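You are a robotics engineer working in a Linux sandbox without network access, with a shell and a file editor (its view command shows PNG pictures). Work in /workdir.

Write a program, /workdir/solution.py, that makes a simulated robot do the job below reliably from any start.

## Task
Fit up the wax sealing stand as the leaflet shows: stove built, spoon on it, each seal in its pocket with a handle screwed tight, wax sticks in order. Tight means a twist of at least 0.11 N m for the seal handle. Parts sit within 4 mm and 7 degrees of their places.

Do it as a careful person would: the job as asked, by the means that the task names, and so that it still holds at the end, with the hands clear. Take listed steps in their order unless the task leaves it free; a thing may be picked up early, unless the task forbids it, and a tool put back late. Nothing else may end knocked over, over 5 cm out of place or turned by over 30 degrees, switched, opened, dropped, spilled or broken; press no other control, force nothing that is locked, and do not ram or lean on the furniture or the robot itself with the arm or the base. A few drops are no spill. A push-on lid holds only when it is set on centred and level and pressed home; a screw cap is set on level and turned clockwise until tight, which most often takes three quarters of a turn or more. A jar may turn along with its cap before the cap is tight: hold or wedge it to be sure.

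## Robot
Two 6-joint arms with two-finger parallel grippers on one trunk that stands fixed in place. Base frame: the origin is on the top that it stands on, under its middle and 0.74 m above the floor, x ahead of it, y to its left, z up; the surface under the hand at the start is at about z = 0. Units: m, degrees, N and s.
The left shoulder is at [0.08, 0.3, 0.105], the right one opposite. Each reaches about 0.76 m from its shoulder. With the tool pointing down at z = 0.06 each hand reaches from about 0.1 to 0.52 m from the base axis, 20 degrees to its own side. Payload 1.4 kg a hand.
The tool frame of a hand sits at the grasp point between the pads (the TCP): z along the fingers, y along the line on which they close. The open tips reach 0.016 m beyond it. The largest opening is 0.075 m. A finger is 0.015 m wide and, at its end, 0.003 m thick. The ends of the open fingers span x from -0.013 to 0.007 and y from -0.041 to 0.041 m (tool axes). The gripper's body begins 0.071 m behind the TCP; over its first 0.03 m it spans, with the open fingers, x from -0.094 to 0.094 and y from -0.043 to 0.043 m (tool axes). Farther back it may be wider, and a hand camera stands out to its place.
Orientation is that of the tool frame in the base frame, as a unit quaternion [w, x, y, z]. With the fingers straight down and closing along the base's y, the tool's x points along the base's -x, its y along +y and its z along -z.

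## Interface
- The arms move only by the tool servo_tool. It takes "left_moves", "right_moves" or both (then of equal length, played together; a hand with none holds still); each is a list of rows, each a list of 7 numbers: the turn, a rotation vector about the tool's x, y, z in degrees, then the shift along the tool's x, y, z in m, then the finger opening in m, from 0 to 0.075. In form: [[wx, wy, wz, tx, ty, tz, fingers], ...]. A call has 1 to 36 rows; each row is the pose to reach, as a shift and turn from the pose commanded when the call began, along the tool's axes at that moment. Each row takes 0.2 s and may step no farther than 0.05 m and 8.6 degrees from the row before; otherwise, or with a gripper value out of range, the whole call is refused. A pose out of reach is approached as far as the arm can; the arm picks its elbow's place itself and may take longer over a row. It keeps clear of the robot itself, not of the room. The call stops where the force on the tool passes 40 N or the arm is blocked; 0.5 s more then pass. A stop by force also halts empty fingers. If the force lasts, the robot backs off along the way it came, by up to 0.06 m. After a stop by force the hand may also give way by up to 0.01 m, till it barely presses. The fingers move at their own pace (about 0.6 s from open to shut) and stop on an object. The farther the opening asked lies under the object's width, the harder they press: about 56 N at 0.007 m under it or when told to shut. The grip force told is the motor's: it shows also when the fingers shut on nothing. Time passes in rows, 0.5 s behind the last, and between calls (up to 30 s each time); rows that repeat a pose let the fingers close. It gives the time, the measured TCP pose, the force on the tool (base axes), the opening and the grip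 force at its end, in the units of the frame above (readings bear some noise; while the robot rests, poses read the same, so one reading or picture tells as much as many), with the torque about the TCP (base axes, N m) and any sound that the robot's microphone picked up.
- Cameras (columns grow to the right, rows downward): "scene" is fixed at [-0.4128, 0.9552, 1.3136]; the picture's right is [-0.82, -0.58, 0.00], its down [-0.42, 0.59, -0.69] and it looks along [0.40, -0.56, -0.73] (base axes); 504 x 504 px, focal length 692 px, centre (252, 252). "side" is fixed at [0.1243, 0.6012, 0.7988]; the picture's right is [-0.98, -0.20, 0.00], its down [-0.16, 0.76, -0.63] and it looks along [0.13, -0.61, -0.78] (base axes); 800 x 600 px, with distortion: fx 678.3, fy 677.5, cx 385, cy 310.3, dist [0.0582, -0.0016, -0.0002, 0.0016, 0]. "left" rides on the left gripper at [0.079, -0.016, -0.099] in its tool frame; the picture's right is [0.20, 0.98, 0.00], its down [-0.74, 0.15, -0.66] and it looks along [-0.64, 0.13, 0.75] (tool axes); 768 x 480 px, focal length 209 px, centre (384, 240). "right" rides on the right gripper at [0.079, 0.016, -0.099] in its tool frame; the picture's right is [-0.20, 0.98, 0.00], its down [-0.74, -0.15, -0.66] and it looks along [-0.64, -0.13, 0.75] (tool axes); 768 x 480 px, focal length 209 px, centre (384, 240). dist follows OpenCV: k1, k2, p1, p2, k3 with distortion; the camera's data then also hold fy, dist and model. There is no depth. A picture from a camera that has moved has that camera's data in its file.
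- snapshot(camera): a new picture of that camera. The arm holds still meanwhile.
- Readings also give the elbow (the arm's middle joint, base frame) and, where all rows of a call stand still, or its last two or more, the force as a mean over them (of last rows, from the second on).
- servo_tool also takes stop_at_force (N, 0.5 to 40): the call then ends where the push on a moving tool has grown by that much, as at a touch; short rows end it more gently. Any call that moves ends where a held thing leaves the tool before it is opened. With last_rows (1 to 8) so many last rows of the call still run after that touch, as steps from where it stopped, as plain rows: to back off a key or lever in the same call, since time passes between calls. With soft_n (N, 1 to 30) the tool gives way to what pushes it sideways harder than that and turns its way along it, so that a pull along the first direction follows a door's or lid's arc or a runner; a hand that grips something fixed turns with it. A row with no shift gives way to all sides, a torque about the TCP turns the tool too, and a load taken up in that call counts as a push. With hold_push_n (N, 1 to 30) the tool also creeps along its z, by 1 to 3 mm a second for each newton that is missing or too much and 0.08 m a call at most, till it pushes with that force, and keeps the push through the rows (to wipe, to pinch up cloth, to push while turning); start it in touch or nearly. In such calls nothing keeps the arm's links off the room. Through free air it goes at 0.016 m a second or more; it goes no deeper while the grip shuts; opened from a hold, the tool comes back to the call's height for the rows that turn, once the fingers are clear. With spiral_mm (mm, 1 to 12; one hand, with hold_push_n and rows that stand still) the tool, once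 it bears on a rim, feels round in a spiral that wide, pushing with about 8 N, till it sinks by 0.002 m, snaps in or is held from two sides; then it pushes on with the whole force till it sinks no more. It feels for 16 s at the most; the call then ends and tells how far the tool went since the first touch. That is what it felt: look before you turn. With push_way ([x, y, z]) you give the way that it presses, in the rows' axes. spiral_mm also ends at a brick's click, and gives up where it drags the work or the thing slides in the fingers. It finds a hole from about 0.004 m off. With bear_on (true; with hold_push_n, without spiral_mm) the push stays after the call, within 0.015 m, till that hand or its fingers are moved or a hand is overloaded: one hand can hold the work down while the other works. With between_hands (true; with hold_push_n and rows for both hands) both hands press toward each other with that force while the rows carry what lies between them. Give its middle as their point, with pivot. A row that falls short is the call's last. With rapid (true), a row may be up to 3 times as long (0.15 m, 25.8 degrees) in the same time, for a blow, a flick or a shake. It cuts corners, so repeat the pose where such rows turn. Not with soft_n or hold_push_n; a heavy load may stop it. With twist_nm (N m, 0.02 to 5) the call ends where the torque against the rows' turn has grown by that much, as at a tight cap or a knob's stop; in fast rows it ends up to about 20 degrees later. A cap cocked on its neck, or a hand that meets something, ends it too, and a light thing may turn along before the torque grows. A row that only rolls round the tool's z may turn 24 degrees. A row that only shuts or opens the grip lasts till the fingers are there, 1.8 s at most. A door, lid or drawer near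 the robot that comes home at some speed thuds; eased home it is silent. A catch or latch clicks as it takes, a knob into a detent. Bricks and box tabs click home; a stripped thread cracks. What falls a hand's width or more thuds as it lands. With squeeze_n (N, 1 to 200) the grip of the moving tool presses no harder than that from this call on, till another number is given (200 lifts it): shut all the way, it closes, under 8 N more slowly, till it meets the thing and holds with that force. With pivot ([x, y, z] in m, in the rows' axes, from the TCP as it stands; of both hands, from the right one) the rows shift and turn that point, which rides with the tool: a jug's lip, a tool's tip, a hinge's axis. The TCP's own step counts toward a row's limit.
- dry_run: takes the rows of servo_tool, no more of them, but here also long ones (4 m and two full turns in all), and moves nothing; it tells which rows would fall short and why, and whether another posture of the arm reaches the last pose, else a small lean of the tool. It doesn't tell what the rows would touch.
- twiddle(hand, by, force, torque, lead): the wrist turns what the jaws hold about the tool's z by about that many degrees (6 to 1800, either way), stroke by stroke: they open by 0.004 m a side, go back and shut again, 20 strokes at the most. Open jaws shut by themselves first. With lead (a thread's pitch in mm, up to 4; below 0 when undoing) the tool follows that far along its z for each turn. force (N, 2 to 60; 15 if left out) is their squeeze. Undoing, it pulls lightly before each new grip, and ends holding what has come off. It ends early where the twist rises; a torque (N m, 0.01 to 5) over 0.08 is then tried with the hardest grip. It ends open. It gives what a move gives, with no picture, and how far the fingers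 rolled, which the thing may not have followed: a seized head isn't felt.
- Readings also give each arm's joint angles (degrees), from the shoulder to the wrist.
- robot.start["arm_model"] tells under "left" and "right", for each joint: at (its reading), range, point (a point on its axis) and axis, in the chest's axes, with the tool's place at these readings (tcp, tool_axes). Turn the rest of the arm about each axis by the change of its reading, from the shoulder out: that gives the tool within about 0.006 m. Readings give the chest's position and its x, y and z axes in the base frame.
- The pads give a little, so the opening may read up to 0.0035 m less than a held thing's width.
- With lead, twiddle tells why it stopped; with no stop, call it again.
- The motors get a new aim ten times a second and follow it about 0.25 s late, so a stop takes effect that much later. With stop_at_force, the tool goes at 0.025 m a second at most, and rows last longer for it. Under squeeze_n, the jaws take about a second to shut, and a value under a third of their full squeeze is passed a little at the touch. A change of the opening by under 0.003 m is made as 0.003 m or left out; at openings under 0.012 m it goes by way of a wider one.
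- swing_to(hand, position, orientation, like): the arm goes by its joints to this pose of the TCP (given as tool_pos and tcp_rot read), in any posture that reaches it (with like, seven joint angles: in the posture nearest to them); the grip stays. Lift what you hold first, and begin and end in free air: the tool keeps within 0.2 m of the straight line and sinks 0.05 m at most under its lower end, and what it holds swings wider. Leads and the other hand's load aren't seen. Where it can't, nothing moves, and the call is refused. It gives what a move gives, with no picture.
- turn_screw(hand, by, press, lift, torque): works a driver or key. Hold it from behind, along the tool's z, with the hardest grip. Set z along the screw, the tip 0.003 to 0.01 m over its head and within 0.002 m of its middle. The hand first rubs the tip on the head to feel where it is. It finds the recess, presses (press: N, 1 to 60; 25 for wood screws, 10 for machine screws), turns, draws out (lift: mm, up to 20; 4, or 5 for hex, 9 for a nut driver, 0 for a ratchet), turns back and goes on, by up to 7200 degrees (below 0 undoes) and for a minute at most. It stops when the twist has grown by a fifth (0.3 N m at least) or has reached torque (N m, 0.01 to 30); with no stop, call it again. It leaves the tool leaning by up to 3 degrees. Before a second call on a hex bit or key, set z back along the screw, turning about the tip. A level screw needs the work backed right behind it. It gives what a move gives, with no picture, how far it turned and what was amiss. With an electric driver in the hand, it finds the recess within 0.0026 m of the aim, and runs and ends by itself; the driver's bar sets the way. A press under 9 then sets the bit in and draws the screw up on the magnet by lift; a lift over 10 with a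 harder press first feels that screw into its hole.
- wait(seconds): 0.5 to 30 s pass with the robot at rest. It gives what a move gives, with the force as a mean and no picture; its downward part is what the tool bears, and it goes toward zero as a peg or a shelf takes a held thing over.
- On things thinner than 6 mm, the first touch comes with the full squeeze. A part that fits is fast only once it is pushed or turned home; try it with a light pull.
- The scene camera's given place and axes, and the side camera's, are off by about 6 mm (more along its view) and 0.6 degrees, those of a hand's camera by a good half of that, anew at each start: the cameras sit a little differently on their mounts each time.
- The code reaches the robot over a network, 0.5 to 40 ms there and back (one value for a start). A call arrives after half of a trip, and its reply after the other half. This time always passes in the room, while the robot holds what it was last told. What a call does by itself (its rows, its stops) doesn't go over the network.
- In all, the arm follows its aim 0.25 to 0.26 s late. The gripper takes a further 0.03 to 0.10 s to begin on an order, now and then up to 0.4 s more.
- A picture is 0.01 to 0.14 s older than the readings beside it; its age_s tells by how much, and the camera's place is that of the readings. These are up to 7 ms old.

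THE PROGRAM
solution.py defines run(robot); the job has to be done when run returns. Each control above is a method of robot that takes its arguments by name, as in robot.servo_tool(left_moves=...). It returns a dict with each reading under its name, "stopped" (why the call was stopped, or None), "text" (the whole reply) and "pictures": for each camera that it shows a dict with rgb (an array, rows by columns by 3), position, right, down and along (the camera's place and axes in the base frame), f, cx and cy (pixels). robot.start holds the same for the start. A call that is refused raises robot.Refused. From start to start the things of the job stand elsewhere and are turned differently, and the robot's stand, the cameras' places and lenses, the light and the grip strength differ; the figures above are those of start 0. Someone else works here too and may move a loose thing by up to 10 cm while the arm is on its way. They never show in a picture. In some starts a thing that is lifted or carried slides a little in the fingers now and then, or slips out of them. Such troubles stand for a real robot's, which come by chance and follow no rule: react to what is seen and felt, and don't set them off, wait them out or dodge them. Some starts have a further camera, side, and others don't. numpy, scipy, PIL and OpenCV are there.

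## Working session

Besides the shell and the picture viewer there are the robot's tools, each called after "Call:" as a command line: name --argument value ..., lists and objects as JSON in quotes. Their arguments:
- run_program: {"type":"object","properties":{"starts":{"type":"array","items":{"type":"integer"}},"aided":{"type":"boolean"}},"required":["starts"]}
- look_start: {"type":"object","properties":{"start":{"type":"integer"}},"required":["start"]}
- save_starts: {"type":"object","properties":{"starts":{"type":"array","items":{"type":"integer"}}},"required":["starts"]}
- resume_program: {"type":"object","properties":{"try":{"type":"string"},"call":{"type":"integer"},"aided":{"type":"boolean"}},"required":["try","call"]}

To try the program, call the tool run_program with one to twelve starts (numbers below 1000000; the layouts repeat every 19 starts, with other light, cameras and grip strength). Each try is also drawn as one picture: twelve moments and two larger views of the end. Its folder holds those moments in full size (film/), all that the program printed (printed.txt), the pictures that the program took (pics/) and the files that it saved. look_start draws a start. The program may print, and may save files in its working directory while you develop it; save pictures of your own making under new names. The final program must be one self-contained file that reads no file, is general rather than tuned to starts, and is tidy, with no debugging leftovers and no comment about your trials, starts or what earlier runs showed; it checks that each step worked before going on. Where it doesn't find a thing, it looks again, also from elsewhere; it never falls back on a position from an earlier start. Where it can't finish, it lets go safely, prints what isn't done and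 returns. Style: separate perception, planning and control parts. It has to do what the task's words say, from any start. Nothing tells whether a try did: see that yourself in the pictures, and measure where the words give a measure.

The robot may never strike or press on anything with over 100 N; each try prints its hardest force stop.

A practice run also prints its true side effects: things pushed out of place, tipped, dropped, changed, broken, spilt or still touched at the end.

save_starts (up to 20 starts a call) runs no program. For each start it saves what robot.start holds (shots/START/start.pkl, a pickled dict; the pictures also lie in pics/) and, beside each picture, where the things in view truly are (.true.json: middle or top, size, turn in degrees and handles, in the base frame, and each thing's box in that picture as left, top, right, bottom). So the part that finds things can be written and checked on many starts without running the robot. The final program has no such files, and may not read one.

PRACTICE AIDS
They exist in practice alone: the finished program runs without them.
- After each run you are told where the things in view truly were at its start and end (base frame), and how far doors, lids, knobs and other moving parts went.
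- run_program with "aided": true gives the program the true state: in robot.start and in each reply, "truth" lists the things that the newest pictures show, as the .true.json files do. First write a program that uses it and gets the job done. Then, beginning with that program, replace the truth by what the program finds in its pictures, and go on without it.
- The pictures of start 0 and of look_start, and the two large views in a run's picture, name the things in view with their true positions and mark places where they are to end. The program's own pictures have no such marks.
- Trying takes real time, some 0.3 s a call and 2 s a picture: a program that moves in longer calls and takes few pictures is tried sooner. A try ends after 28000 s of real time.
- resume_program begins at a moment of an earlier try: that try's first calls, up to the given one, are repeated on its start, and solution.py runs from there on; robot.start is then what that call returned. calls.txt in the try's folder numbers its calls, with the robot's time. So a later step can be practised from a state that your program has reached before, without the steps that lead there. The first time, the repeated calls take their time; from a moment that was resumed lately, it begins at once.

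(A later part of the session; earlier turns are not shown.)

```bash
cd /workdir && cat src/45_plan.py
```

```text
class Relief:
    """The height of everything over the table, widened by a series of margins."""

    CORNER, SIZE = np.array([-0.6, -0.7]), np.array([1000, 1400])  # a pixel is a millimetre
    MARGINS = np.array([0, 1, 2, 3, 4, 6, 9, 13, 20])

    def __init__(self, bodies):
        pieces = [carry(pose, solid.rings[k:k + 2].reshape(-1, 3)) for shape, pose in bodies
                  for solid in shape.solids for k in range(len(solid.rings) - 1)]
        heights = np.zeros(self.SIZE, np.float32)
        for piece in sorted(pieces, key=lambda piece: piece[:, 2].max()):
            hull = cv2.convexHull((16000 * (piece[:, :2] - self.CORNER)[:, ::-1]).astype(np.int32))
            cv2.fillConvexPoly(heights, hull, float(piece[:, 2].max()), shift=4)
        layers = []
        for margin in range(self.MARGINS[-1] + 1):
            if margin in self.MARGINS:
                layers.append(heights)
            brush = cv2.getStructuringElement(cv2.MORPH_RECT if margin % 2 else cv2.MORPH_CROSS, (3, 3))
            heights = cv2.dilate(heights, brush)
        self.layers = np.stack(layers, -1)

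    def clearance(self, points, drop=0.0):
        """How far each set of points, lowered by drop, is sideways from whatever is higher; negative inside things."""
        index = np.clip((1000 * (points[..., :2] - self.CORNER)).round().astype(int), 0, self.SIZE - 1)
        free = self.layers[index[..., 0], index[..., 1]] <= points[..., 2:] - drop
        return 1e-3 * np.r_[-1, self.MARGINS][free.all(-2).sum(-1)]

    def tightness(self, tools, links, openings, drop=0.0, wanted=0.0):
        """How hemmed in the hand is: 0 with room to spare, 1 in touch."""
        fingers = np.concatenate([on_finger(FINGER, side, 0) + side * np.multiply.outer(openings, Y / 2)[..., None, :]
                                  for side in (-1, 1)], -2)
        fingers = carry(tools, fingers)
        tips = np.tile(FINGER[:, 2] > -0.005, 2)
        groups = [(fingers[:, tips], -0.0005, 0.006), (fingers[:, ~tips], 0.0, 0.009),
                  (carry(tools, HAND), 0.006, 0.02), (carry(links, WRIST), 0.01, 0.02)]
        grazing = 0.4 * (self.clearance(fingers[:, tips], drop + 0.003) < 0)
        return np.max([grazing] + [1 - self.clearance(points, low + drop) / max(room, wanted)
                                   for points, low, room in groups], 0)


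def backed(tools, distance):
    """Tool poses drawn back upward, in the plane of the pads."""
    closing = tools[..., :3, 1]
    return shifted(tools, distance * unit(Z - closing * closing[..., 2:]))


def rate(arm, tools, openings, relief, drop=0.0):
    """The cost of each tool pose for an arm; infinite where it is out of reach or too tight."""
    shape, tools = tools.shape[:-2], tools.reshape(-1, 4, 4)
    openings = np.broadcast_to(openings, shape).ravel()
    joints, links = arm.calibration.joints_for(tools)
    costs = np.full(len(tools), np.inf)
    for chunk in np.array_split(np.flatnonzero(arm.kinematics.room(joints) > rad(3)), len(tools) // 500 + 1):
        tightness = relief.tightness(tools[chunk], links[chunk], openings[chunk], drop)
        strain = arm.kinematics.strain(joints[chunk])
        costs[chunk] = np.where((tightness < 0.7) & (strain < 4), 4 * tightness ** 2 + strain, np.inf)
    return costs.reshape(shape)


def joint_steps(start, end):
    count = int(np.abs((end - start) / rad([4, 4, 4, 6, 6, 7])).max()) + 1
    return np.linspace(start, end, count + 1)[1:]


def plan_route(arm, goal, opening, relief):
    """A path of joint vectors to a goal: up, across and down, high enough to pass over everything."""
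    kinematics = arm.kinematics
    lowest = carry(arm.load.pose, arm.load.part.kind.shape.corners) if arm.load else [0.016 * Z]

    def cost(start, end, crossing):
        joints = np.linspace(start, end, 2 * len(joint_steps(start, end)) + 1)
        if kinematics.room(joints).min() < min(0, kinematics.room(arm.joints)):
            return np.inf
        tools = arm.calibration.predict(joints, 0)
        links, corners = arm.calibration.joints_for(tools)[1], carry(tools, lowest)
        total = 0.015 * len(joints) + 0.3 * kinematics.crowding(joints).sum()
        for drop, wanted, weight in [(0.0, 0.006, 20), (0.02, 0.02, 2)][:1 + crossing]:
            tightness = relief.tightness(tools, links, opening, drop, wanted)
            total += weight * np.sum(np.maximum(tightness, 1 - relief.clearance(corners, drop) / wanted) ** 4)
        far = np.linalg.norm(tools[0, :2, 3] - tools[-1, :2, 3]) > 0.03
        return total + crossing * far * 100 * np.clip(STAND_TOP + 0.01 - corners[..., 2].min(-1), 0, None).sum()

    lifts = [(0, 0)] + [(rise, pull * rise) for rise in (0.025, 0.05, 0.09, 0.14) for pull in (0, 0.6)]
    ups, downs = ([(cost(end, top, False), top) for top in (kinematics.lifted(end, *lift) for lift in lifts)
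                   if np.isfinite(top).all()] for end in (arm.joints, goal))
    best, path = np.inf, None
    pairs = sorted(itertools.product(ups, downs), key=lambda pair: pair[0][0] + pair[1][0])
    for (rising, up), (sinking, down) in pairs:
        total = rising + sinking + cost(up, down, True) if rising + sinking < best else np.inf
        if total < best:
            best, path = total, np.vstack([joint_steps(arm.joints, up), joint_steps(up, down), joint_steps(down, goal)])
    if path is None:
        raise Refusal('there is no free way for the arm')
    if best > 8: log('   route cost %.1f' % best)
    return path


HOVER, FINGER_ROOM = 0.03, 0.006


@dataclass
class Plan:
    cost: float
    arm: 'Arm'
    grasp: np.ndarray   # the tool's pose in the part
    width: float
    room: float         # beside each finger on the way in
    target: np.ndarray  # the part's pose at the end


def rate_grasps(arm, tools, widths, relief, room=FINGER_ROOM, hover=HOVER):
    """The cost of gripping or letting go at tool poses, with the way in from above."""
    above = arm.calibration.joints_for(backed(tools, hover))[0]
    usable = (arm.kinematics.room(above) > rad(2)) & (np.abs(tools[..., 2, 1]) < 0.7)
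    costs = np.where(usable, 3 * tools[..., 2, 1] ** 2, np.inf)
    costs[usable] += rate(arm, tools[usable], np.broadcast_to(widths, usable.shape)[usable] + 2 * room, relief)
    costs[np.isfinite(costs)] += arm.kinematics.strain(above[np.isfinite(costs)])
    return costs


def plan_move(arms, kind, pose, targets, relief):
    """The best arm, grasp and target to take a part from its pose to one of the targets; None if there is none."""
    plans = []
    for arm, (room, cost) in itertools.product(arms, [(FINGER_ROOM, 0), (FINGER_ROOM / 2, 1.5)]):
        taking = rate_grasps(arm, pose @ kind.grasps.tools, kind.grasps.widths, relief, room) + kind.grasps.costs + cost
        usable = taking < min([plan.cost for plan in plans], default=np.inf)
        grasps = kind.grasps[usable]
        costs = taking[usable] + rate_grasps(arm, targets[:, None] @ grasps.tools, grasps.widths, relief)
        if np.isfinite(costs).any():
            target, k = np.unravel_index(costs.argmin(), costs.shape)
            plans.append(Plan(costs.min(), arm, grasps.tools[k], grasps.widths[k], room, targets[target]))
    return min(plans, key=lambda plan: plan.cost, default=None)


def free_places(kind, rests, relief):
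    """Poses on free spots of the board, for a part that rests in one of some ways."""
    spots = frame([(x, y, BOARD_TOP) for x in np.arange(-0.18, 0.07, 0.04) for y in np.arange(-0.34, 0.35, 0.04)])
    places = (spots[:, None, None] @ turns(12)[:, None] @ rests).reshape(-1, 4, 4)
    corners = carry(places, kind.shape.corners) * [1, 1, 0]
    on_board = ((corners[..., :2] < BOARD[0]) & (corners[..., :2] > BOARD[2])).all((1, 2))
    return places[on_board & (relief.clearance(corners + 0.012 * Z) >= 0.02)]


def plan_aside(arm, relief):
    """A pose near by at which the held part can be put down, resting as usual if it can."""
    kind, grasp = arm.load.part.kind, inv(arm.load.pose)
    for rest in kind.rests:
        upward = (rest @ kind.symmetry @ grasp)[:, 2]
        places = free_places(kind, rest @ kind.symmetry[[np.argmin(np.abs(upward[:, 1]) + upward[:, 2])]], relief)
        distances = np.linalg.norm((places - arm.held)[:, :2, 3], axis=1)
        costs = rate_grasps(arm, places @ grasp, arm.opening, relief) + 3 * distances
        if np.isfinite(costs).any():
            return places[costs.argmin()]
    raise Trouble(f'there is no place to put the {kind.name} down')


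def plan_staging(arms, kind, pose, targets, relief):
    """A move to a free spot on the board from which the part can go to a target, or else to such a spot;
    None if there is none."""
    for rest in kind.rests:
        spots = free_places(kind, rest, relief)
        onward, upward = np.full(len(spots), np.inf), kind.grasps[(rest @ kind.grasps.tools)[:, 2, 2] < -0.5]
        for arm in arms:
            setting = rate_grasps(arm, targets[:, None] @ upward.tools, upward.widths, relief).min(0)
            grasps, setting = upward[np.isfinite(setting)], setting[np.isfinite(setting)]
            taking = rate_grasps(arm, spots[:, None] @ grasps.tools, grasps.widths, relief)
            onward = np.minimum(onward, (taking + setting + grasps.costs).min(1, initial=np.inf))
        places = spots[np.argsort(onward)[:np.isfinite(onward).sum()], None] @ kind.symmetry
        for count in (20, 100, 500) if len(places) else ():
            if plan := plan_move(arms, kind, pose, places[:count].reshape(-1, 4, 4), relief):
                return plan
        targets = np.concatenate([targets, *places[:500:10]])
    return None


def plan_lead(arm, seat, target, relief):
    """The direction in which the held part is best slid into its seat."""
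    leads = carry(frame(rotation=(arm.scene.stand @ seat.pose)[:3, :3]), spin(Z, rad(seat.leads))[:, :, 0])
    tools = np.array([feeling_pose(target, seat, lead, 0, 0, 1) for lead in leads]) @ inv(arm.load.pose)
    costs = rate(arm, np.stack([tools, shifted(tools, 0.012 * Z)]), arm.opening, relief).sum(0)
    return leads[np.argsort(costs)[:max(1, np.isfinite(costs).sum())]]


def feeling_pose(target, seat, lead, ahead, height, lean):
    """The part's pose at the mouth of its seat: ahead along the lead, at a height, and at a share of its tilt."""
    mouth = target[:3, 3] + (seat.depth + height) * Z + ahead * lead
    return frame(mouth, rot(np.cross(Z, lead) * seat.tilt * lean) @ target[:3, :3])


def camera_stations(arm):
    """Tool poses all over an arm's side of the table."""
    grid = itertools.product(rad(np.arange(-90, 91, 15)), np.arange(0.12, 0.45, 0.06), (0.06, 0.1, 0.15),
                             rad(np.arange(-100, 101, 25)), rad([-15, 0, 15, 30]))
    azimuths, radii, heights, rolls, pitches = np.transpose(list(grid))
    places = np.c_[arm.calibration.state[:2] + radii[:, None] * spin(Z, azimuths)[:, :2, 0], heights]
    return tool_pose(places, azimuths, pitches) @ frame(rotation=spin(Z, rolls))


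def plan_side_views(arm, holder, relief):
    """Tool poses from which an arm sees the part in the holder's hand along the closing line, the best first."""
    kind = holder.load.part.kind
    tools, middle = camera_stations(arm), carry(holder.held, kind.middle / 2)
    eyes, pixels = carry(tools, arm.mount[:3, 3]), arm.blank.project(middle[None], tools @ arm.mount)[:, 0]
    balls = HAND_BALLS[HAND_BALLS[:, 3] > 0.01]
    hidden = (off_line(carry(holder.tool, balls[:, :3]), middle, eyes[:, None]) < balls[:, 3] + 0.01).any(1)
    merits = np.abs(unit(eyes - middle) @ holder.tool[:3, 1]) / np.linalg.norm(eyes - middle, axis=1)
    in_view = arm.blank.within(cv2.erode(arm.blank.free, np.ones((91, 91)), borderValue=0), pixels)
    # Seen edge-on, a roll one way looks like a roll the other way.
    edge_on = (kind.roller is not None) & (unit(eyes - middle) @ holder.held[:3, 2] < 0.3)
    usable = (merits > 1.5) & ~hidden & ~edge_on & in_view
    tools, eyes, merits = tools[usable], eyes[usable], merits[usable]
    for shape, place in holder.scene.screens(holder.held, [holder.load.part]):
        feet = np.broadcast_to((inv(place) @ holder.held)[:3, 3], eyes.shape)
        merits[shape.crosses(feet, carry(inv(place), eyes))] /= 3
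    merits -= 0.5 * rate(arm, tools, FULL_OPENING, relief, 0.025)
    merits[~(arm.kinematics.elbow_room(arm.calibration.joints_for(tools)[0]) > 0.02)] = -np.inf
    return tools[np.argsort(-merits)[:np.isfinite(merits).sum()]]


class Lookouts:
    """The tool poses from which the arms can take pictures, and which of some points each would show."""

    def __init__(self, arms, points, distance, relief):
        self.points, self.distance, columns = points, distance, []
        for arm in arms:
            tools = camera_stations(arm)
            tools = tools[(np.linalg.norm(tools[:, None, :2, 3] - points[:, :2], axis=2) < 0.15).any(1)]
            costs = rate(arm, tools, FULL_OPENING, relief, 0.025)
            tools, costs = tools[np.isfinite(costs)], costs[np.isfinite(costs)]
            columns.append((np.full(len(tools), arm), tools, costs, arm.calibration.joints_for(tools)[0],
                            carry(tools, arm.mount[:3, 3]), arm.blank.shows(points, distance, tools @ arm.mount)))
        self.arms, self.tools, self.costs, self.joints, self.eyes, self.fresh = map(np.concatenate, zip(*columns))
        self.counts = np.zeros(len(points))

    def note(self, picture):
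        """Count what a picture shows; from about the same side it need not be seen again."""
        shown = np.flatnonzero(picture.shows(self.points, self.distance))
        self.counts[shown] += 1
        apart = angle_between(self.eyes[:, None] - self.points[shown], picture.pose[:3, 3] - self.points[shown])
        self.fresh[:, shown] &= apart > rad(17)

    def next(self, arm, times, least):
        """The arm and pose that show the most of what is not yet seen so many times, for the least effort."""
        gains = self.fresh @ np.clip(times - self.counts, 0, None)
        effort = 1 + self.costs + np.where(self.arms == arm, np.abs(self.joints - arm.joints).max(1), 6)
        if gains.max(initial=0) < least:
            return None, None
        best = np.argmax(np.where(gains >= least, gains / effort, 0))
        self.fresh[best] = False
        return self.arms[best], self.tools[best]


STROKE_STEPS = 64  # to a full turn
STROKE_ROOM = 0.01  # beside each finger on the way back


def plan_strokes(arms, axis, relief):
    """The arm and the longest clockwise arc of tool poses around a handle that stands at the pose axis."""
    best = (0, None, None)
    grasps = pinches(raised(0.055), 0.026, 0.008, 0.004, (10, 20, 30, 40))
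    for arm, grasp in itertools.product(arms, grasps.tools):
        back = heading(arm.calibration.state[:2] - axis[:2, 3]) - heading(axis[:3, 0])
        tools = axis @ turns(STROKE_STEPS, back)[::-1] @ grasp
        costs = rate_grasps(arm, tools, 0.026, relief, STROKE_ROOM, 0.02)
        for first, count in itertools.product(range(STROKE_STEPS), range(7, 29)):
            arc = np.arange(first, min(first + count, STROKE_STEPS))
            merit = len(arc) - 4 * costs[arc].mean()
            if best[1] is None and np.isfinite(merit) or merit > best[0] and best[1]:
                best = (merit, arm, inv(axis) @ tools[arc])
    return best[1:]
```

```bash
cd /workdir && ls runs/026_start3003 runs/026_start3003/film | head -40; sed -n 120,200p runs/026_start3003/my.txt | cut -c1-220; cat src/37_find.py
```

```text
runs/026_start3003:
calls.txt
film
film.png
log.pkl
moves.txt
my.txt
pics
pics.pkl
printed.txt
solution.py

runs/026_start3003/film:
00_0s.png
01_40s.png
02_84s.png
03_150s.png
04_232s.png
05_329s.png
06_455s.png
07_644s.png
08_891s.png
09_1048s.png
10_1225s.png
11_1380s.png
INJECT drop stove leg 3 13 [-26.  206.  105.9]
TROUBLE injected drop t 280/143 attempt:2380 fill:2370 place:2258 insert:31
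 survey 6 0.24 4 0
    track red wax stick 0.1 0.1 -0.2 | -0.1 0.0 -0.3 359 0.71
    track green wax stick 0.1 0.1 -0.1 | -0.1 0.1 -0.4 344 0.75
    track blue wax stick 0.1 0.2 -0.2 | -0.2 0.1 -1.3 311 0.76
    track stove leg 0.0 0.0 0.0 | -0.0 0.0 0.0 191 0.60
    track melting spoon -0.1 -0.1 -0.0 | -0.0 -0.0 0.2 286 0.67
 survey 34 0.28 5 0
      stove leg [-54. 193.  13.] [-1.  0. -0.] 129 0.27 0.20 False
      stove leg [ 50. 103.  64.] [-0.6  0.7 -0.5] 112 0.34 0.12 False
      stove leg [-55. 193.  13.] [-1.   0.1 -0. ] 165 0.32 0.43 False
      stove leg [ 28. 118.  74.] [-0.  0.  1.] 205 0.23 0.58 False
      stove leg [ 28. 126.  73.] [0. 0. 1.] 185 0.25 -0.51 False
      stove leg [ 40. 118.  68.] [-0.7  0.2  0.6] 76 0.33 0.39 False
      stove leg [-47. 198.  43.] [-0.  0.  1.] 269 0.19 0.06 False
      stove leg [ 55. 118.  73.] [-0. -0.  1.] 215 0.18 0.08 False
 seek 0.13 [('stove leg', False, False)]
   route cost 37.7
   route cost 37.5
 survey 100 0.24 8 3
      stove leg [-59. 194.  13.] [-1.  -0.2  0. ] 206 0.36 0.45 False
      stove leg [-57. 194.  13.] [-0.8 -0.6 -0. ] 165 0.30 0.38 False
      stove leg [-22. 204.  13.] [-0.9  0.5 -0. ] 61 0.27 0.02 False
      stove leg [64. 48. 37.] [ 0.4 -0.9  0. ] 101 0.61 0.00 False
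      stove leg [ 26. 122.  74.] [ 0. -0.  1.] 227 0.28 0.51 False
      stove leg [-44. 199.  44.] [ 0. -0.  1.] 288 0.19 0.03 False
      stove leg [-84. 193.  43.] [0. 0. 1.] 270 0.15 -0.33 False
      stove leg [-45. 183.  44.] [-0.  0.  1.] 311 0.17 -0.62 False
 seek 0.24 [('stove leg', array([-59., 194.,  13.]), '(-60 195 23 y-72 t111)')]
stove leg left 1.01 [[9.0, 11.0, 114.0, 19.0, 94.0, 6.0], [33.0, 16.0, 104.0, 23.0, 92.0, 3.0]] t 348/172
    track stove leg -0.0 -0.0 -0.0 | -0.0 -0.0 0.0 59 0.71
  pick 0.03 0.5 -1.1 1.0 | -0.7 -0.3 0.7 [ 0 15 50  8 40 81]
    track stove leg -0.0 0.0 -0.1 | -0.0 0.0 0.0 116 0.70
  pick 0.012 0.6 -0.3 1.1 | -0.0 -0.2 -0.0 [ 0  2 57  5 43 72]
    track stove leg 0.0 0.0 -0.1 | -0.0 0.0 0.0 173 0.71
  pick 0 -0.1 0.0 0.9 | 0.0 -0.2 -0.0 [ 0 11 61  3 43 76]
  gripped 0.0065 0.008
   in hand -0.4 0.2 -1.5 | -0.1 0.0 0.1 32 0.72 0.79 1.6 0.0065  T(-0 0 -0 t2/1)
   in hand -0.3 0.2 -1.6 | -0.1 0.3 0.1 32 0.32 0.42 1.7 0.0065  T(-1 -0 0 t10/10)
   in hand 0.0 0.2 -0.1 | -0.1 0.0 0.1 32 0.53 0.53 0.2 0.0065  T(-1 -0 -0 t10/10)
  hover 60.0 0.4 -0.2 0.1 | 0.3 -0.1 0.3 [66 44  3  2  9 82] [ 0.1 -0.2  0. ]
   in hand 0.1 0.2 -0.1 | -0.1 0.1 0.1 18 0.46 0.46 0.3 0.0065  T(-1 -0 -1 t0/0)
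  felt -0.5 0.1 -11.0 | 0.1 0.3 -0.0 [0.7 0.2 1.5] [0.1 0.1 0.4]
   in hand 0.1 0.1 -0.1 | -0.1 0.1 0.0 12 0.55 0.55 0.2 0.0065  T(-0 -0 0 t0/0)
  down -0.3 -0.1 -20.1 | 0.0 0.3 -0.1 [-1.8  1.1  8.4] [0.1 0.1 0.3]
    track stove leg 0.0 -0.0 0.1 | -0.1 0.1 0.0 107 0.55
  seated True (25 13 54 y-117 t0)
 staging stove leg left [-110.1  322.8   13. ] 3.891828867254738 inf
    track stove leg -0.0 -0.1 -0.0 | 0.0 -0.0 0.0 61 0.24
TROUBLE the stove leg is not where it was t 394/196 attempt:2380 fill:2366 plan:2356 pick:2087
 survey 3 0.24 2 0
    track blue wax stick -0.0 0.1 -0.1 | -0.1 0.0 0.1 182 0.71
    track melting spoon -0.0 0.2 -0.1 | -0.1 -0.0 -0.0 289 0.74
 survey 33 0.28 3 1
      stove leg [-59. 195.  13.] [-1.  0. -0.] 115 0.37 -0.14 False
      stove leg [-58. 194.  13.] [-1.   0.1 -0. ] 114 0.32 0.06 False
      stove leg [ 33. 120.  57.] [-0.8 -0.3 -0.5] 80 0.33 0.19 False
      stove leg [ 50. 109.  43.] [-0.8 -0.7 -0. ] 157 0.33 0.46 False
      stove leg [ 64. 103.  43.] [-0.9  0.3 -0. ] 125 0.23 0.28 False
      stove leg [ 57. 110.  43.] [-1.  -0.3  0. ] 129 0.29 0.51 False
      stove leg [ 12. 123.  73.] [-0.3  0.2  0.9] 191 0.35 0.33 False
      stove leg [ 35. 115.  74.] [-0. -0.  1.] 138 0.28 0.30 False
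      stove leg [-38. 202.  42.] [-0.4  0.2  0.9] 135 0.29 -0.12 False
      stove leg [ 47. 110.  74.] [ 0. -0.  1.] 129 0.27 0.17 False
 seek 0.13 [('stove leg', array([ 12., 123.,  73.]), '(48 53 54 y-124 t0)')]
stove leg left 1.44 [[22.0, -0.0, 120.0, 22.0, 96.0, 8.0], [29.0, 23.0, 88.0, 52.0, 90.0, 0.0]] t 407/203
    track stove leg 0.1 -0.2 -0.2 | 0.0 0.1 0.0 79 0.26
TROUBLE the stove leg is not where it was t 419/205 attempt:2380 fill:2369 pick:2087
 survey 4 0.24 4 0
    track stove leg -0.0 0.1 0.1 | 0.0 0.0 0.0 203 0.53
    track stove leg -0.0 0.0 0.3 | 0.0 0.1 -0.0 237 0.67
    track tea light -0.4 0.6 -0.5 | -0.0 -0.5 -0.0 244 0.89
 survey 28 0.28 5 1
      stove leg [-53. 194.  26.] [-0.9 -0.   0.4] 275 0.47 0.54 False
      stove leg [-53. 202.  13.] [-1.   0.1 -0. ] 173 0.32 0.72 False
      stove leg [-56. 197.  13.] [-0.5  0.9  0. ] 172 0.31 -0.43 False
      stove leg [ 31. 128.  67.] [-0.5 -0.2  0.8] 69 0.37 0.42 False
      stove leg [ 30. 116.  73.] [ 0. -0.  1.] 237 0.23 -0.25 False
      stove leg [ 42. 125.  68.] [ 0.1 -0.4  0.9] 164 0.33 0.13 False
      stove leg [-43. 192.  36.] [0.6 0.5 0.6] 192 0.31 0.18 False
class Finder:
    """Finds parts in located pictures: their colours suggest poses, and their edges settle them."""

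    # A point that is seen against a backdrop of some tint lies before it only above this height.
    TOPS = np.array([{'walnut': STAND_TOP, 'beech': RACK_TOP, 'hidden': np.inf}.get(name, -np.inf) for name in TINT])

    LIKENESS = np.array([[1 if a == b else 0.4 if {a, b} in AKIN else -0.3 for a in TINT] for b in TINT])

    def __init__(self, scene, pictures):
        self.scene, self.pictures, self.draws = scene, pictures, np.random.default_rng(len(pictures))
        self.grounds = [self.empty_ground(picture) for picture in pictures]
        self.claim(scene.loose())

    def empty_ground(self, picture):
        """The tint that each pixel would have with no parts about."""
        ground = np.full(picture.hand.shape, TINT['white'], np.uint8)
        ground[picture.patch(at_height(BOARD, BOARD_TOP))] = TINT['board']
        ground[picture.patch(at_height(BOARD_LABEL, BOARD_TOP))] = TINT['white']
        ground[picture.silhouette([(FITTINGS_SHAPE, np.eye(4))]) > 0] = TINT['beech']
        ground[picture.silhouette([(STAND_SHAPE, self.scene.stand)]) > 0] = TINT['walnut']
        hidden = cv2.morphologyEx(ground, cv2.MORPH_GRADIENT, np.ones((3, 3))) | 1 - picture.free
        hidden |= picture.silhouette([(ROBOT_SHAPE, self.scene.robot), self.scene.leaflet])
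        hidden[[0, -1]], hidden[:, [0, -1]] = 1, 1
        near = picture.patch(at_height(ring(0.3) + picture.pose[:2, 3], 0)) & picture.patch(at_height(TABLE, 0))
        ground[(hidden > 0) | ~near] = TINT['hidden']
        return ground

    def claim(self, bodies):
        for picture, ground in zip(self.pictures, self.grounds):
            ground[cv2.dilate(picture.silhouette(bodies), np.ones((3, 3))) > 0] = TINT['hidden']

    def votes(self, kind, poses):
        """For each pose and spot, the sum of the pictures' votes for it, and the number of pictures that see it."""
        points, tints = carry(poses, kind.spots[:, :3]), kind.spots[:, 3].astype(int)
        total, count = np.zeros((2, *points.shape[:2]))
        for picture, ground in zip(self.pictures, self.grounds):
            near = np.linalg.norm(poses[:, :2, 3] - picture.pose[:2, 3], axis=1) < 0.33
            pixels = np.clip(picture.project(points[near]).round(), 0, picture.size - 1).astype(int)
            seen, rim, behind = (image[pixels[..., 1], pixels[..., 0]] for image in (*picture.tints, ground))
            shown = points[near, :, 2] > self.TOPS[behind]
            votes = np.where(seen == behind, -1.0 * (seen != tints), self.LIKENESS[seen, tints])
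            total[near] += shown * np.where(tints == TINT['rim'], 2.0 * rim - 1, votes)
            count[near] += shown
        return total, count

    def colour(self, kind, poses):
        """How well the colours bear out poses, from -1 to 1."""
        total, count = self.votes(kind, poses)
        return (total / (count + 0.6)).sum(1) / np.maximum((count > 0).sum(1), 0.7 * len(kind.spots))

    def suggest(self, kind, rest):
        """Poses at rest that put one of the kind's spots on a pixel of its tint."""
        poses = [np.zeros((0, 4, 4))]
        for (picture, ground), tint in itertools.product(zip(self.pictures, self.grounds), np.unique(kind.spots[:, 3])):
            marked = (picture.tints[0] == tint) & (ground != tint) & (ground != TINT['hidden'])
            _, patches, sizes, _ = cv2.connectedComponentsWithStats(marked.astype(np.uint8))
            pixels = np.argwhere(patches)
            if len(pixels):
                chances = 1 / (sizes[patches[patches > 0], cv2.CC_STAT_AREA] + 400)
                count = min(len(pixels), 8000 // len(self.pictures))
                pixels = self.draws.choice(pixels, count, p=chances / chances.sum())
                yaws, tilts = self.draws.uniform(0, 2 * np.pi, count), self.draws.normal(size=(count, 3)) ** 3
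                drawn = frame(rotation=rot(tilts.clip(-4, 4) * rad([6, 6, 0])) @ spin(Z, yaws)) @ rest
                spot = carry(drawn, self.draws.choice(kind.spots[kind.spots[:, 3] == tint, None, :3], count))[:, 0]
                level = np.where(ground[tuple(pixels.T)] == TINT['walnut'], STAND_TOP, BOARD_TOP)
                place = picture.on_level(pixels[:, ::-1], (level + spot[:, 2])[:, None])
                poses.append(self.scene.dropped(kind, shifted(drawn, place - spot)))
        return np.concatenate(poses)

    def polish(self, kind, poses):
        """Shake poses, keeping for each what the colours like best."""
        for size in (1, 0.7, 0.35) if len(poses) else ():
            steps = size * self.draws.normal(size=(60, len(poses), 6)) * np.r_[0.004, 0.004, 0, rad([9, 9, 12])]
            steps[0], steps[:30, :, 3:5] = 0, 0
            middles = carry(poses, kind.middle)
            tries = frame(middles + steps[..., :3], rot(steps[..., 3:])) @ frame(-middles) @ poses
            tries = self.scene.dropped(kind, tries.reshape(-1, 4, 4))
            scores = (self.colour(kind, tries) - 0.15 * kind.lean(tries)).reshape(steps.shape[:2])
            poses = tries.reshape(-1, len(poses), 4, 4)[scores.argmax(0), np.arange(len(poses))]
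        return poses

    def best(self, kind, poses, count, least):
        """The poses that the colours like best, no two of them alike."""
        scores, chosen = self.colour(kind, poses), []
        middles = carry(poses, kind.middle)
        while len(chosen) < count and scores.max(initial=-1) > least:
            chosen.append(scores.argmax())
            scores[np.linalg.norm(middles - middles[chosen[-1]], axis=1) < 0.012] = -1
        return poses[chosen]

    def levelled(self, kind, pose):
        """The rest on level ground that is nearest to a pose."""
        up = pose[:3, :3] @ kind.nearest_up(pose)
        return self.scene.dropped(kind, turned(pose, turn_between(up, Z), carry(pose, kind.middle)))

    def shaken(self, kind, pose):
        turn = pose[:3, :3] @ (self.draws.normal(size=3) * np.minimum(0.006 / kind.reach, rad(20)))
        return shifted(turned(pose, turn, carry(pose, kind.middle)), self.draws.normal(size=3) * [0.002, 0.002, 0.001])

    def fit_loose(self, kind, pose):
        """Settle a rough pose by the edges: at rest on level ground, unless it fits clearly better tilted or aloft."""
        def fit_resting(guess):
            guess = self.levelled(kind, guess)
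            return self.scene.examine(kind, guess, kind.doubt(guess, [0.003, 0.003, 0.0004], [0.5, 0.5, 6]), pictures)

        def fit_free(guess):
            return self.scene.examine(kind, guess, kind.doubt(guess, [0.003, 0.003, 0.002], [8] * 3), pictures)

        pictures, support = sharpest(self.pictures, kind, pose), attrgetter('support')
        level = fit_resting(pose)
        if 0.2 < level.support < 0.6:  # a block looks much the same from each side
            bulk = carry(level.pose, kind.spots[:, :3].mean(0))
            guesses = [turned(level.pose, turn * Z, bulk) for turn in rad([90, 180, 270])]
            level = max(level, *map(fit_resting, guesses), key=support)
        for k in range(10):
            if 0.04 * (k - 2) < level.support < 0.72 - 0.015 * k:
                level = max(level, fit_resting(self.shaken(kind, (pose, level.pose)[k % 2])), key=support)
        best = max(level, fit_free(pose), key=support)
        for k in range(36):
            if min(0.025 * (k - 4), 0.36) < best.support < 0.7 - 0.004 * k:
                start = (pose, best.pose, level.pose, best.pose)[k % 4]
                best = max(best, fit_free(self.shaken(kind, start)), key=support)
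        level = max(level, fit_resting(best.pose), key=support)
        aloft = abs(self.scene.dropped(kind, best.pose)[2, 3] - best.pose[2, 3]) > 0.002
        return best if best.support > level.support + 0.06 + 0.06 * aloft else level

    def fit_seated(self, seat):
        """Fit a part in a seat, unless it fits clearly better stuck above it or askew."""
        kind, pose = seat.kind, self.scene.stand @ seat.pose
        pictures = sharpest(self.pictures, kind, pose)
        fits = [self.scene.examine(kind, shifted(pose, -drop * Z), seat.doubt, pictures) for drop in {0, seat.thread}]
        fits = [(0, fit) for fit in fits if fit.support > seat.borne_out]
        for rise in np.arange(0.004, seat.depth + 0.003, 0.003):
            stuck = shifted(pose, rise * Z)
            fits.append((0.05, self.scene.examine(kind, stuck, seat.doubt, pictures)))
            fits += [(0.1, self.scene.examine(kind, guess, kind.doubt(guess, [0.002] * 3, [6] * 3), pictures))
                     for guess in (self.shaken(kind, stuck) for _ in range(4))]
        return max(fits, key=lambda option: option[1].support - option[0])[1]

    def fits(self, kind):
        """Fits of a kind of part: in a seat or the rack, where one was last seen, then at rest anywhere."""
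        lasts = [part.last for part in self.scene.parts if part.kind is kind and part.last is not None]
        for seat in SEATS:
            apart = [np.linalg.norm((last - self.scene.stand @ seat.pose)[:2, 3]) for last in lasts]
            if seat.kind is kind and not self.scene.occupant(seat) and min(apart, default=1) < 0.04:
                yield self.fit_seated(seat)
        stored = self.best(kind, kind.stores, 3, 0)
        for pose in stored:
            covariance = doubt([0.0004] * 3, [2, 2, 2], lever=0.008 * Z)
            yield self.scene.examine(kind, pose, covariance, sharpest(self.pictures, kind, pose))
        known = self.best(kind, np.reshape([*stored, *lasts], (-1, 4, 4)), 3, 0)
        yield from (self.fit_loose(kind, pose) for pose in [*known, *self.polish(kind, known)])
        for rest in kind.rests:
            poses = self.suggest(kind, rest)
            for count in (40, 10):
                poses = self.polish(kind, self.best(kind, poses, count, -0.3))
            yield from (self.fit_loose(kind, pose) for pose in self.best(kind, poses, 4, 0.15))

    def is_usual(self, kind, pose):
        """Whether a part sits in a seat, stands in its rack, or rests in its usual way."""
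        homes = [self.scene.stand @ seat.pose for seat in SEATS if seat.kind is kind] + list(kind.stores)
        return (any(kind.near(pose, home, 0.005, 5) for home in homes)
                or not kind.rack and kind.lean(pose) < rad(3) and abs((pose - kind.rests[0])[2, 2]) < 0.3)

    def likeliest(self, kind):
        """How sure the surest sighting of a part of a kind is (0 if there is none), and its fit."""
        best = (0, None)
        for fit in self.fits(kind):
            colour, usual = self.colour(kind, fit.pose[None])[0], self.is_usual(kind, fit.pose)
            seated = any(seat.snapped(inv(self.scene.stand) @ fit.pose) is not None
                         for seat in SEATS if seat.kind is kind)
            colour += 0.4 * (seated and fit.support > 0.55)  # little of it shows against the parts beneath
            log('     ', kind.name, (carry(fit.pose, kind.middle) * 1e3).round(), fit.pose[2, :3], fit.count, '%.2f %.2f' % (fit.support, colour), usual)
            if fit.support > BORNE_OUT + 0.02 and colour > 0.25:
                best = max(best, (fit.support * np.sqrt(colour) - 0.06 * (not usual), fit), key=itemgetter(0))
            if best[0] > (0.38 if kind.rack else 0.5):
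                break
        return best

    def find(self, parts):
        """Give poses to those of some lost parts that the pictures show. Parts that look alike vie for a sighting."""
        for _, group in itertools.groupby(parts, lambda part: part.kind.name.split()[-1]):
            group, sightings = list(group), {}
            while group:
                sightings = {kind: sightings.get(kind) or self.likeliest(kind)
                             for kind in dict.fromkeys(part.kind for part in group)}
                kind, (sure, fit) = max(sightings.items(), key=lambda item: item[1][0])
                if sure <= 0:
                    break
                part = next(part for part in group if part.kind is kind)
                lying = frame(rotation=spin(Z, heading(fit.pose[:3, 2]))) @ LYING
                part.pose, part.last = kind.aligned(fit.pose, lying), None
                part.doubt = fit.covariance + kind.doubt(fit.pose, [0.0004, 0.0004, 0.0002], [0.2, 0.2, 1])
                group.remove(part)
                self.claim([(kind.shape, fit.pose)])
                sightings = {kind: (sure, other) for kind, (sure, other) in sightings.items()
                             if sure <= 0 or np.linalg.norm((other.pose - fit.pose)[:3, 3]) > 0.03}
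```

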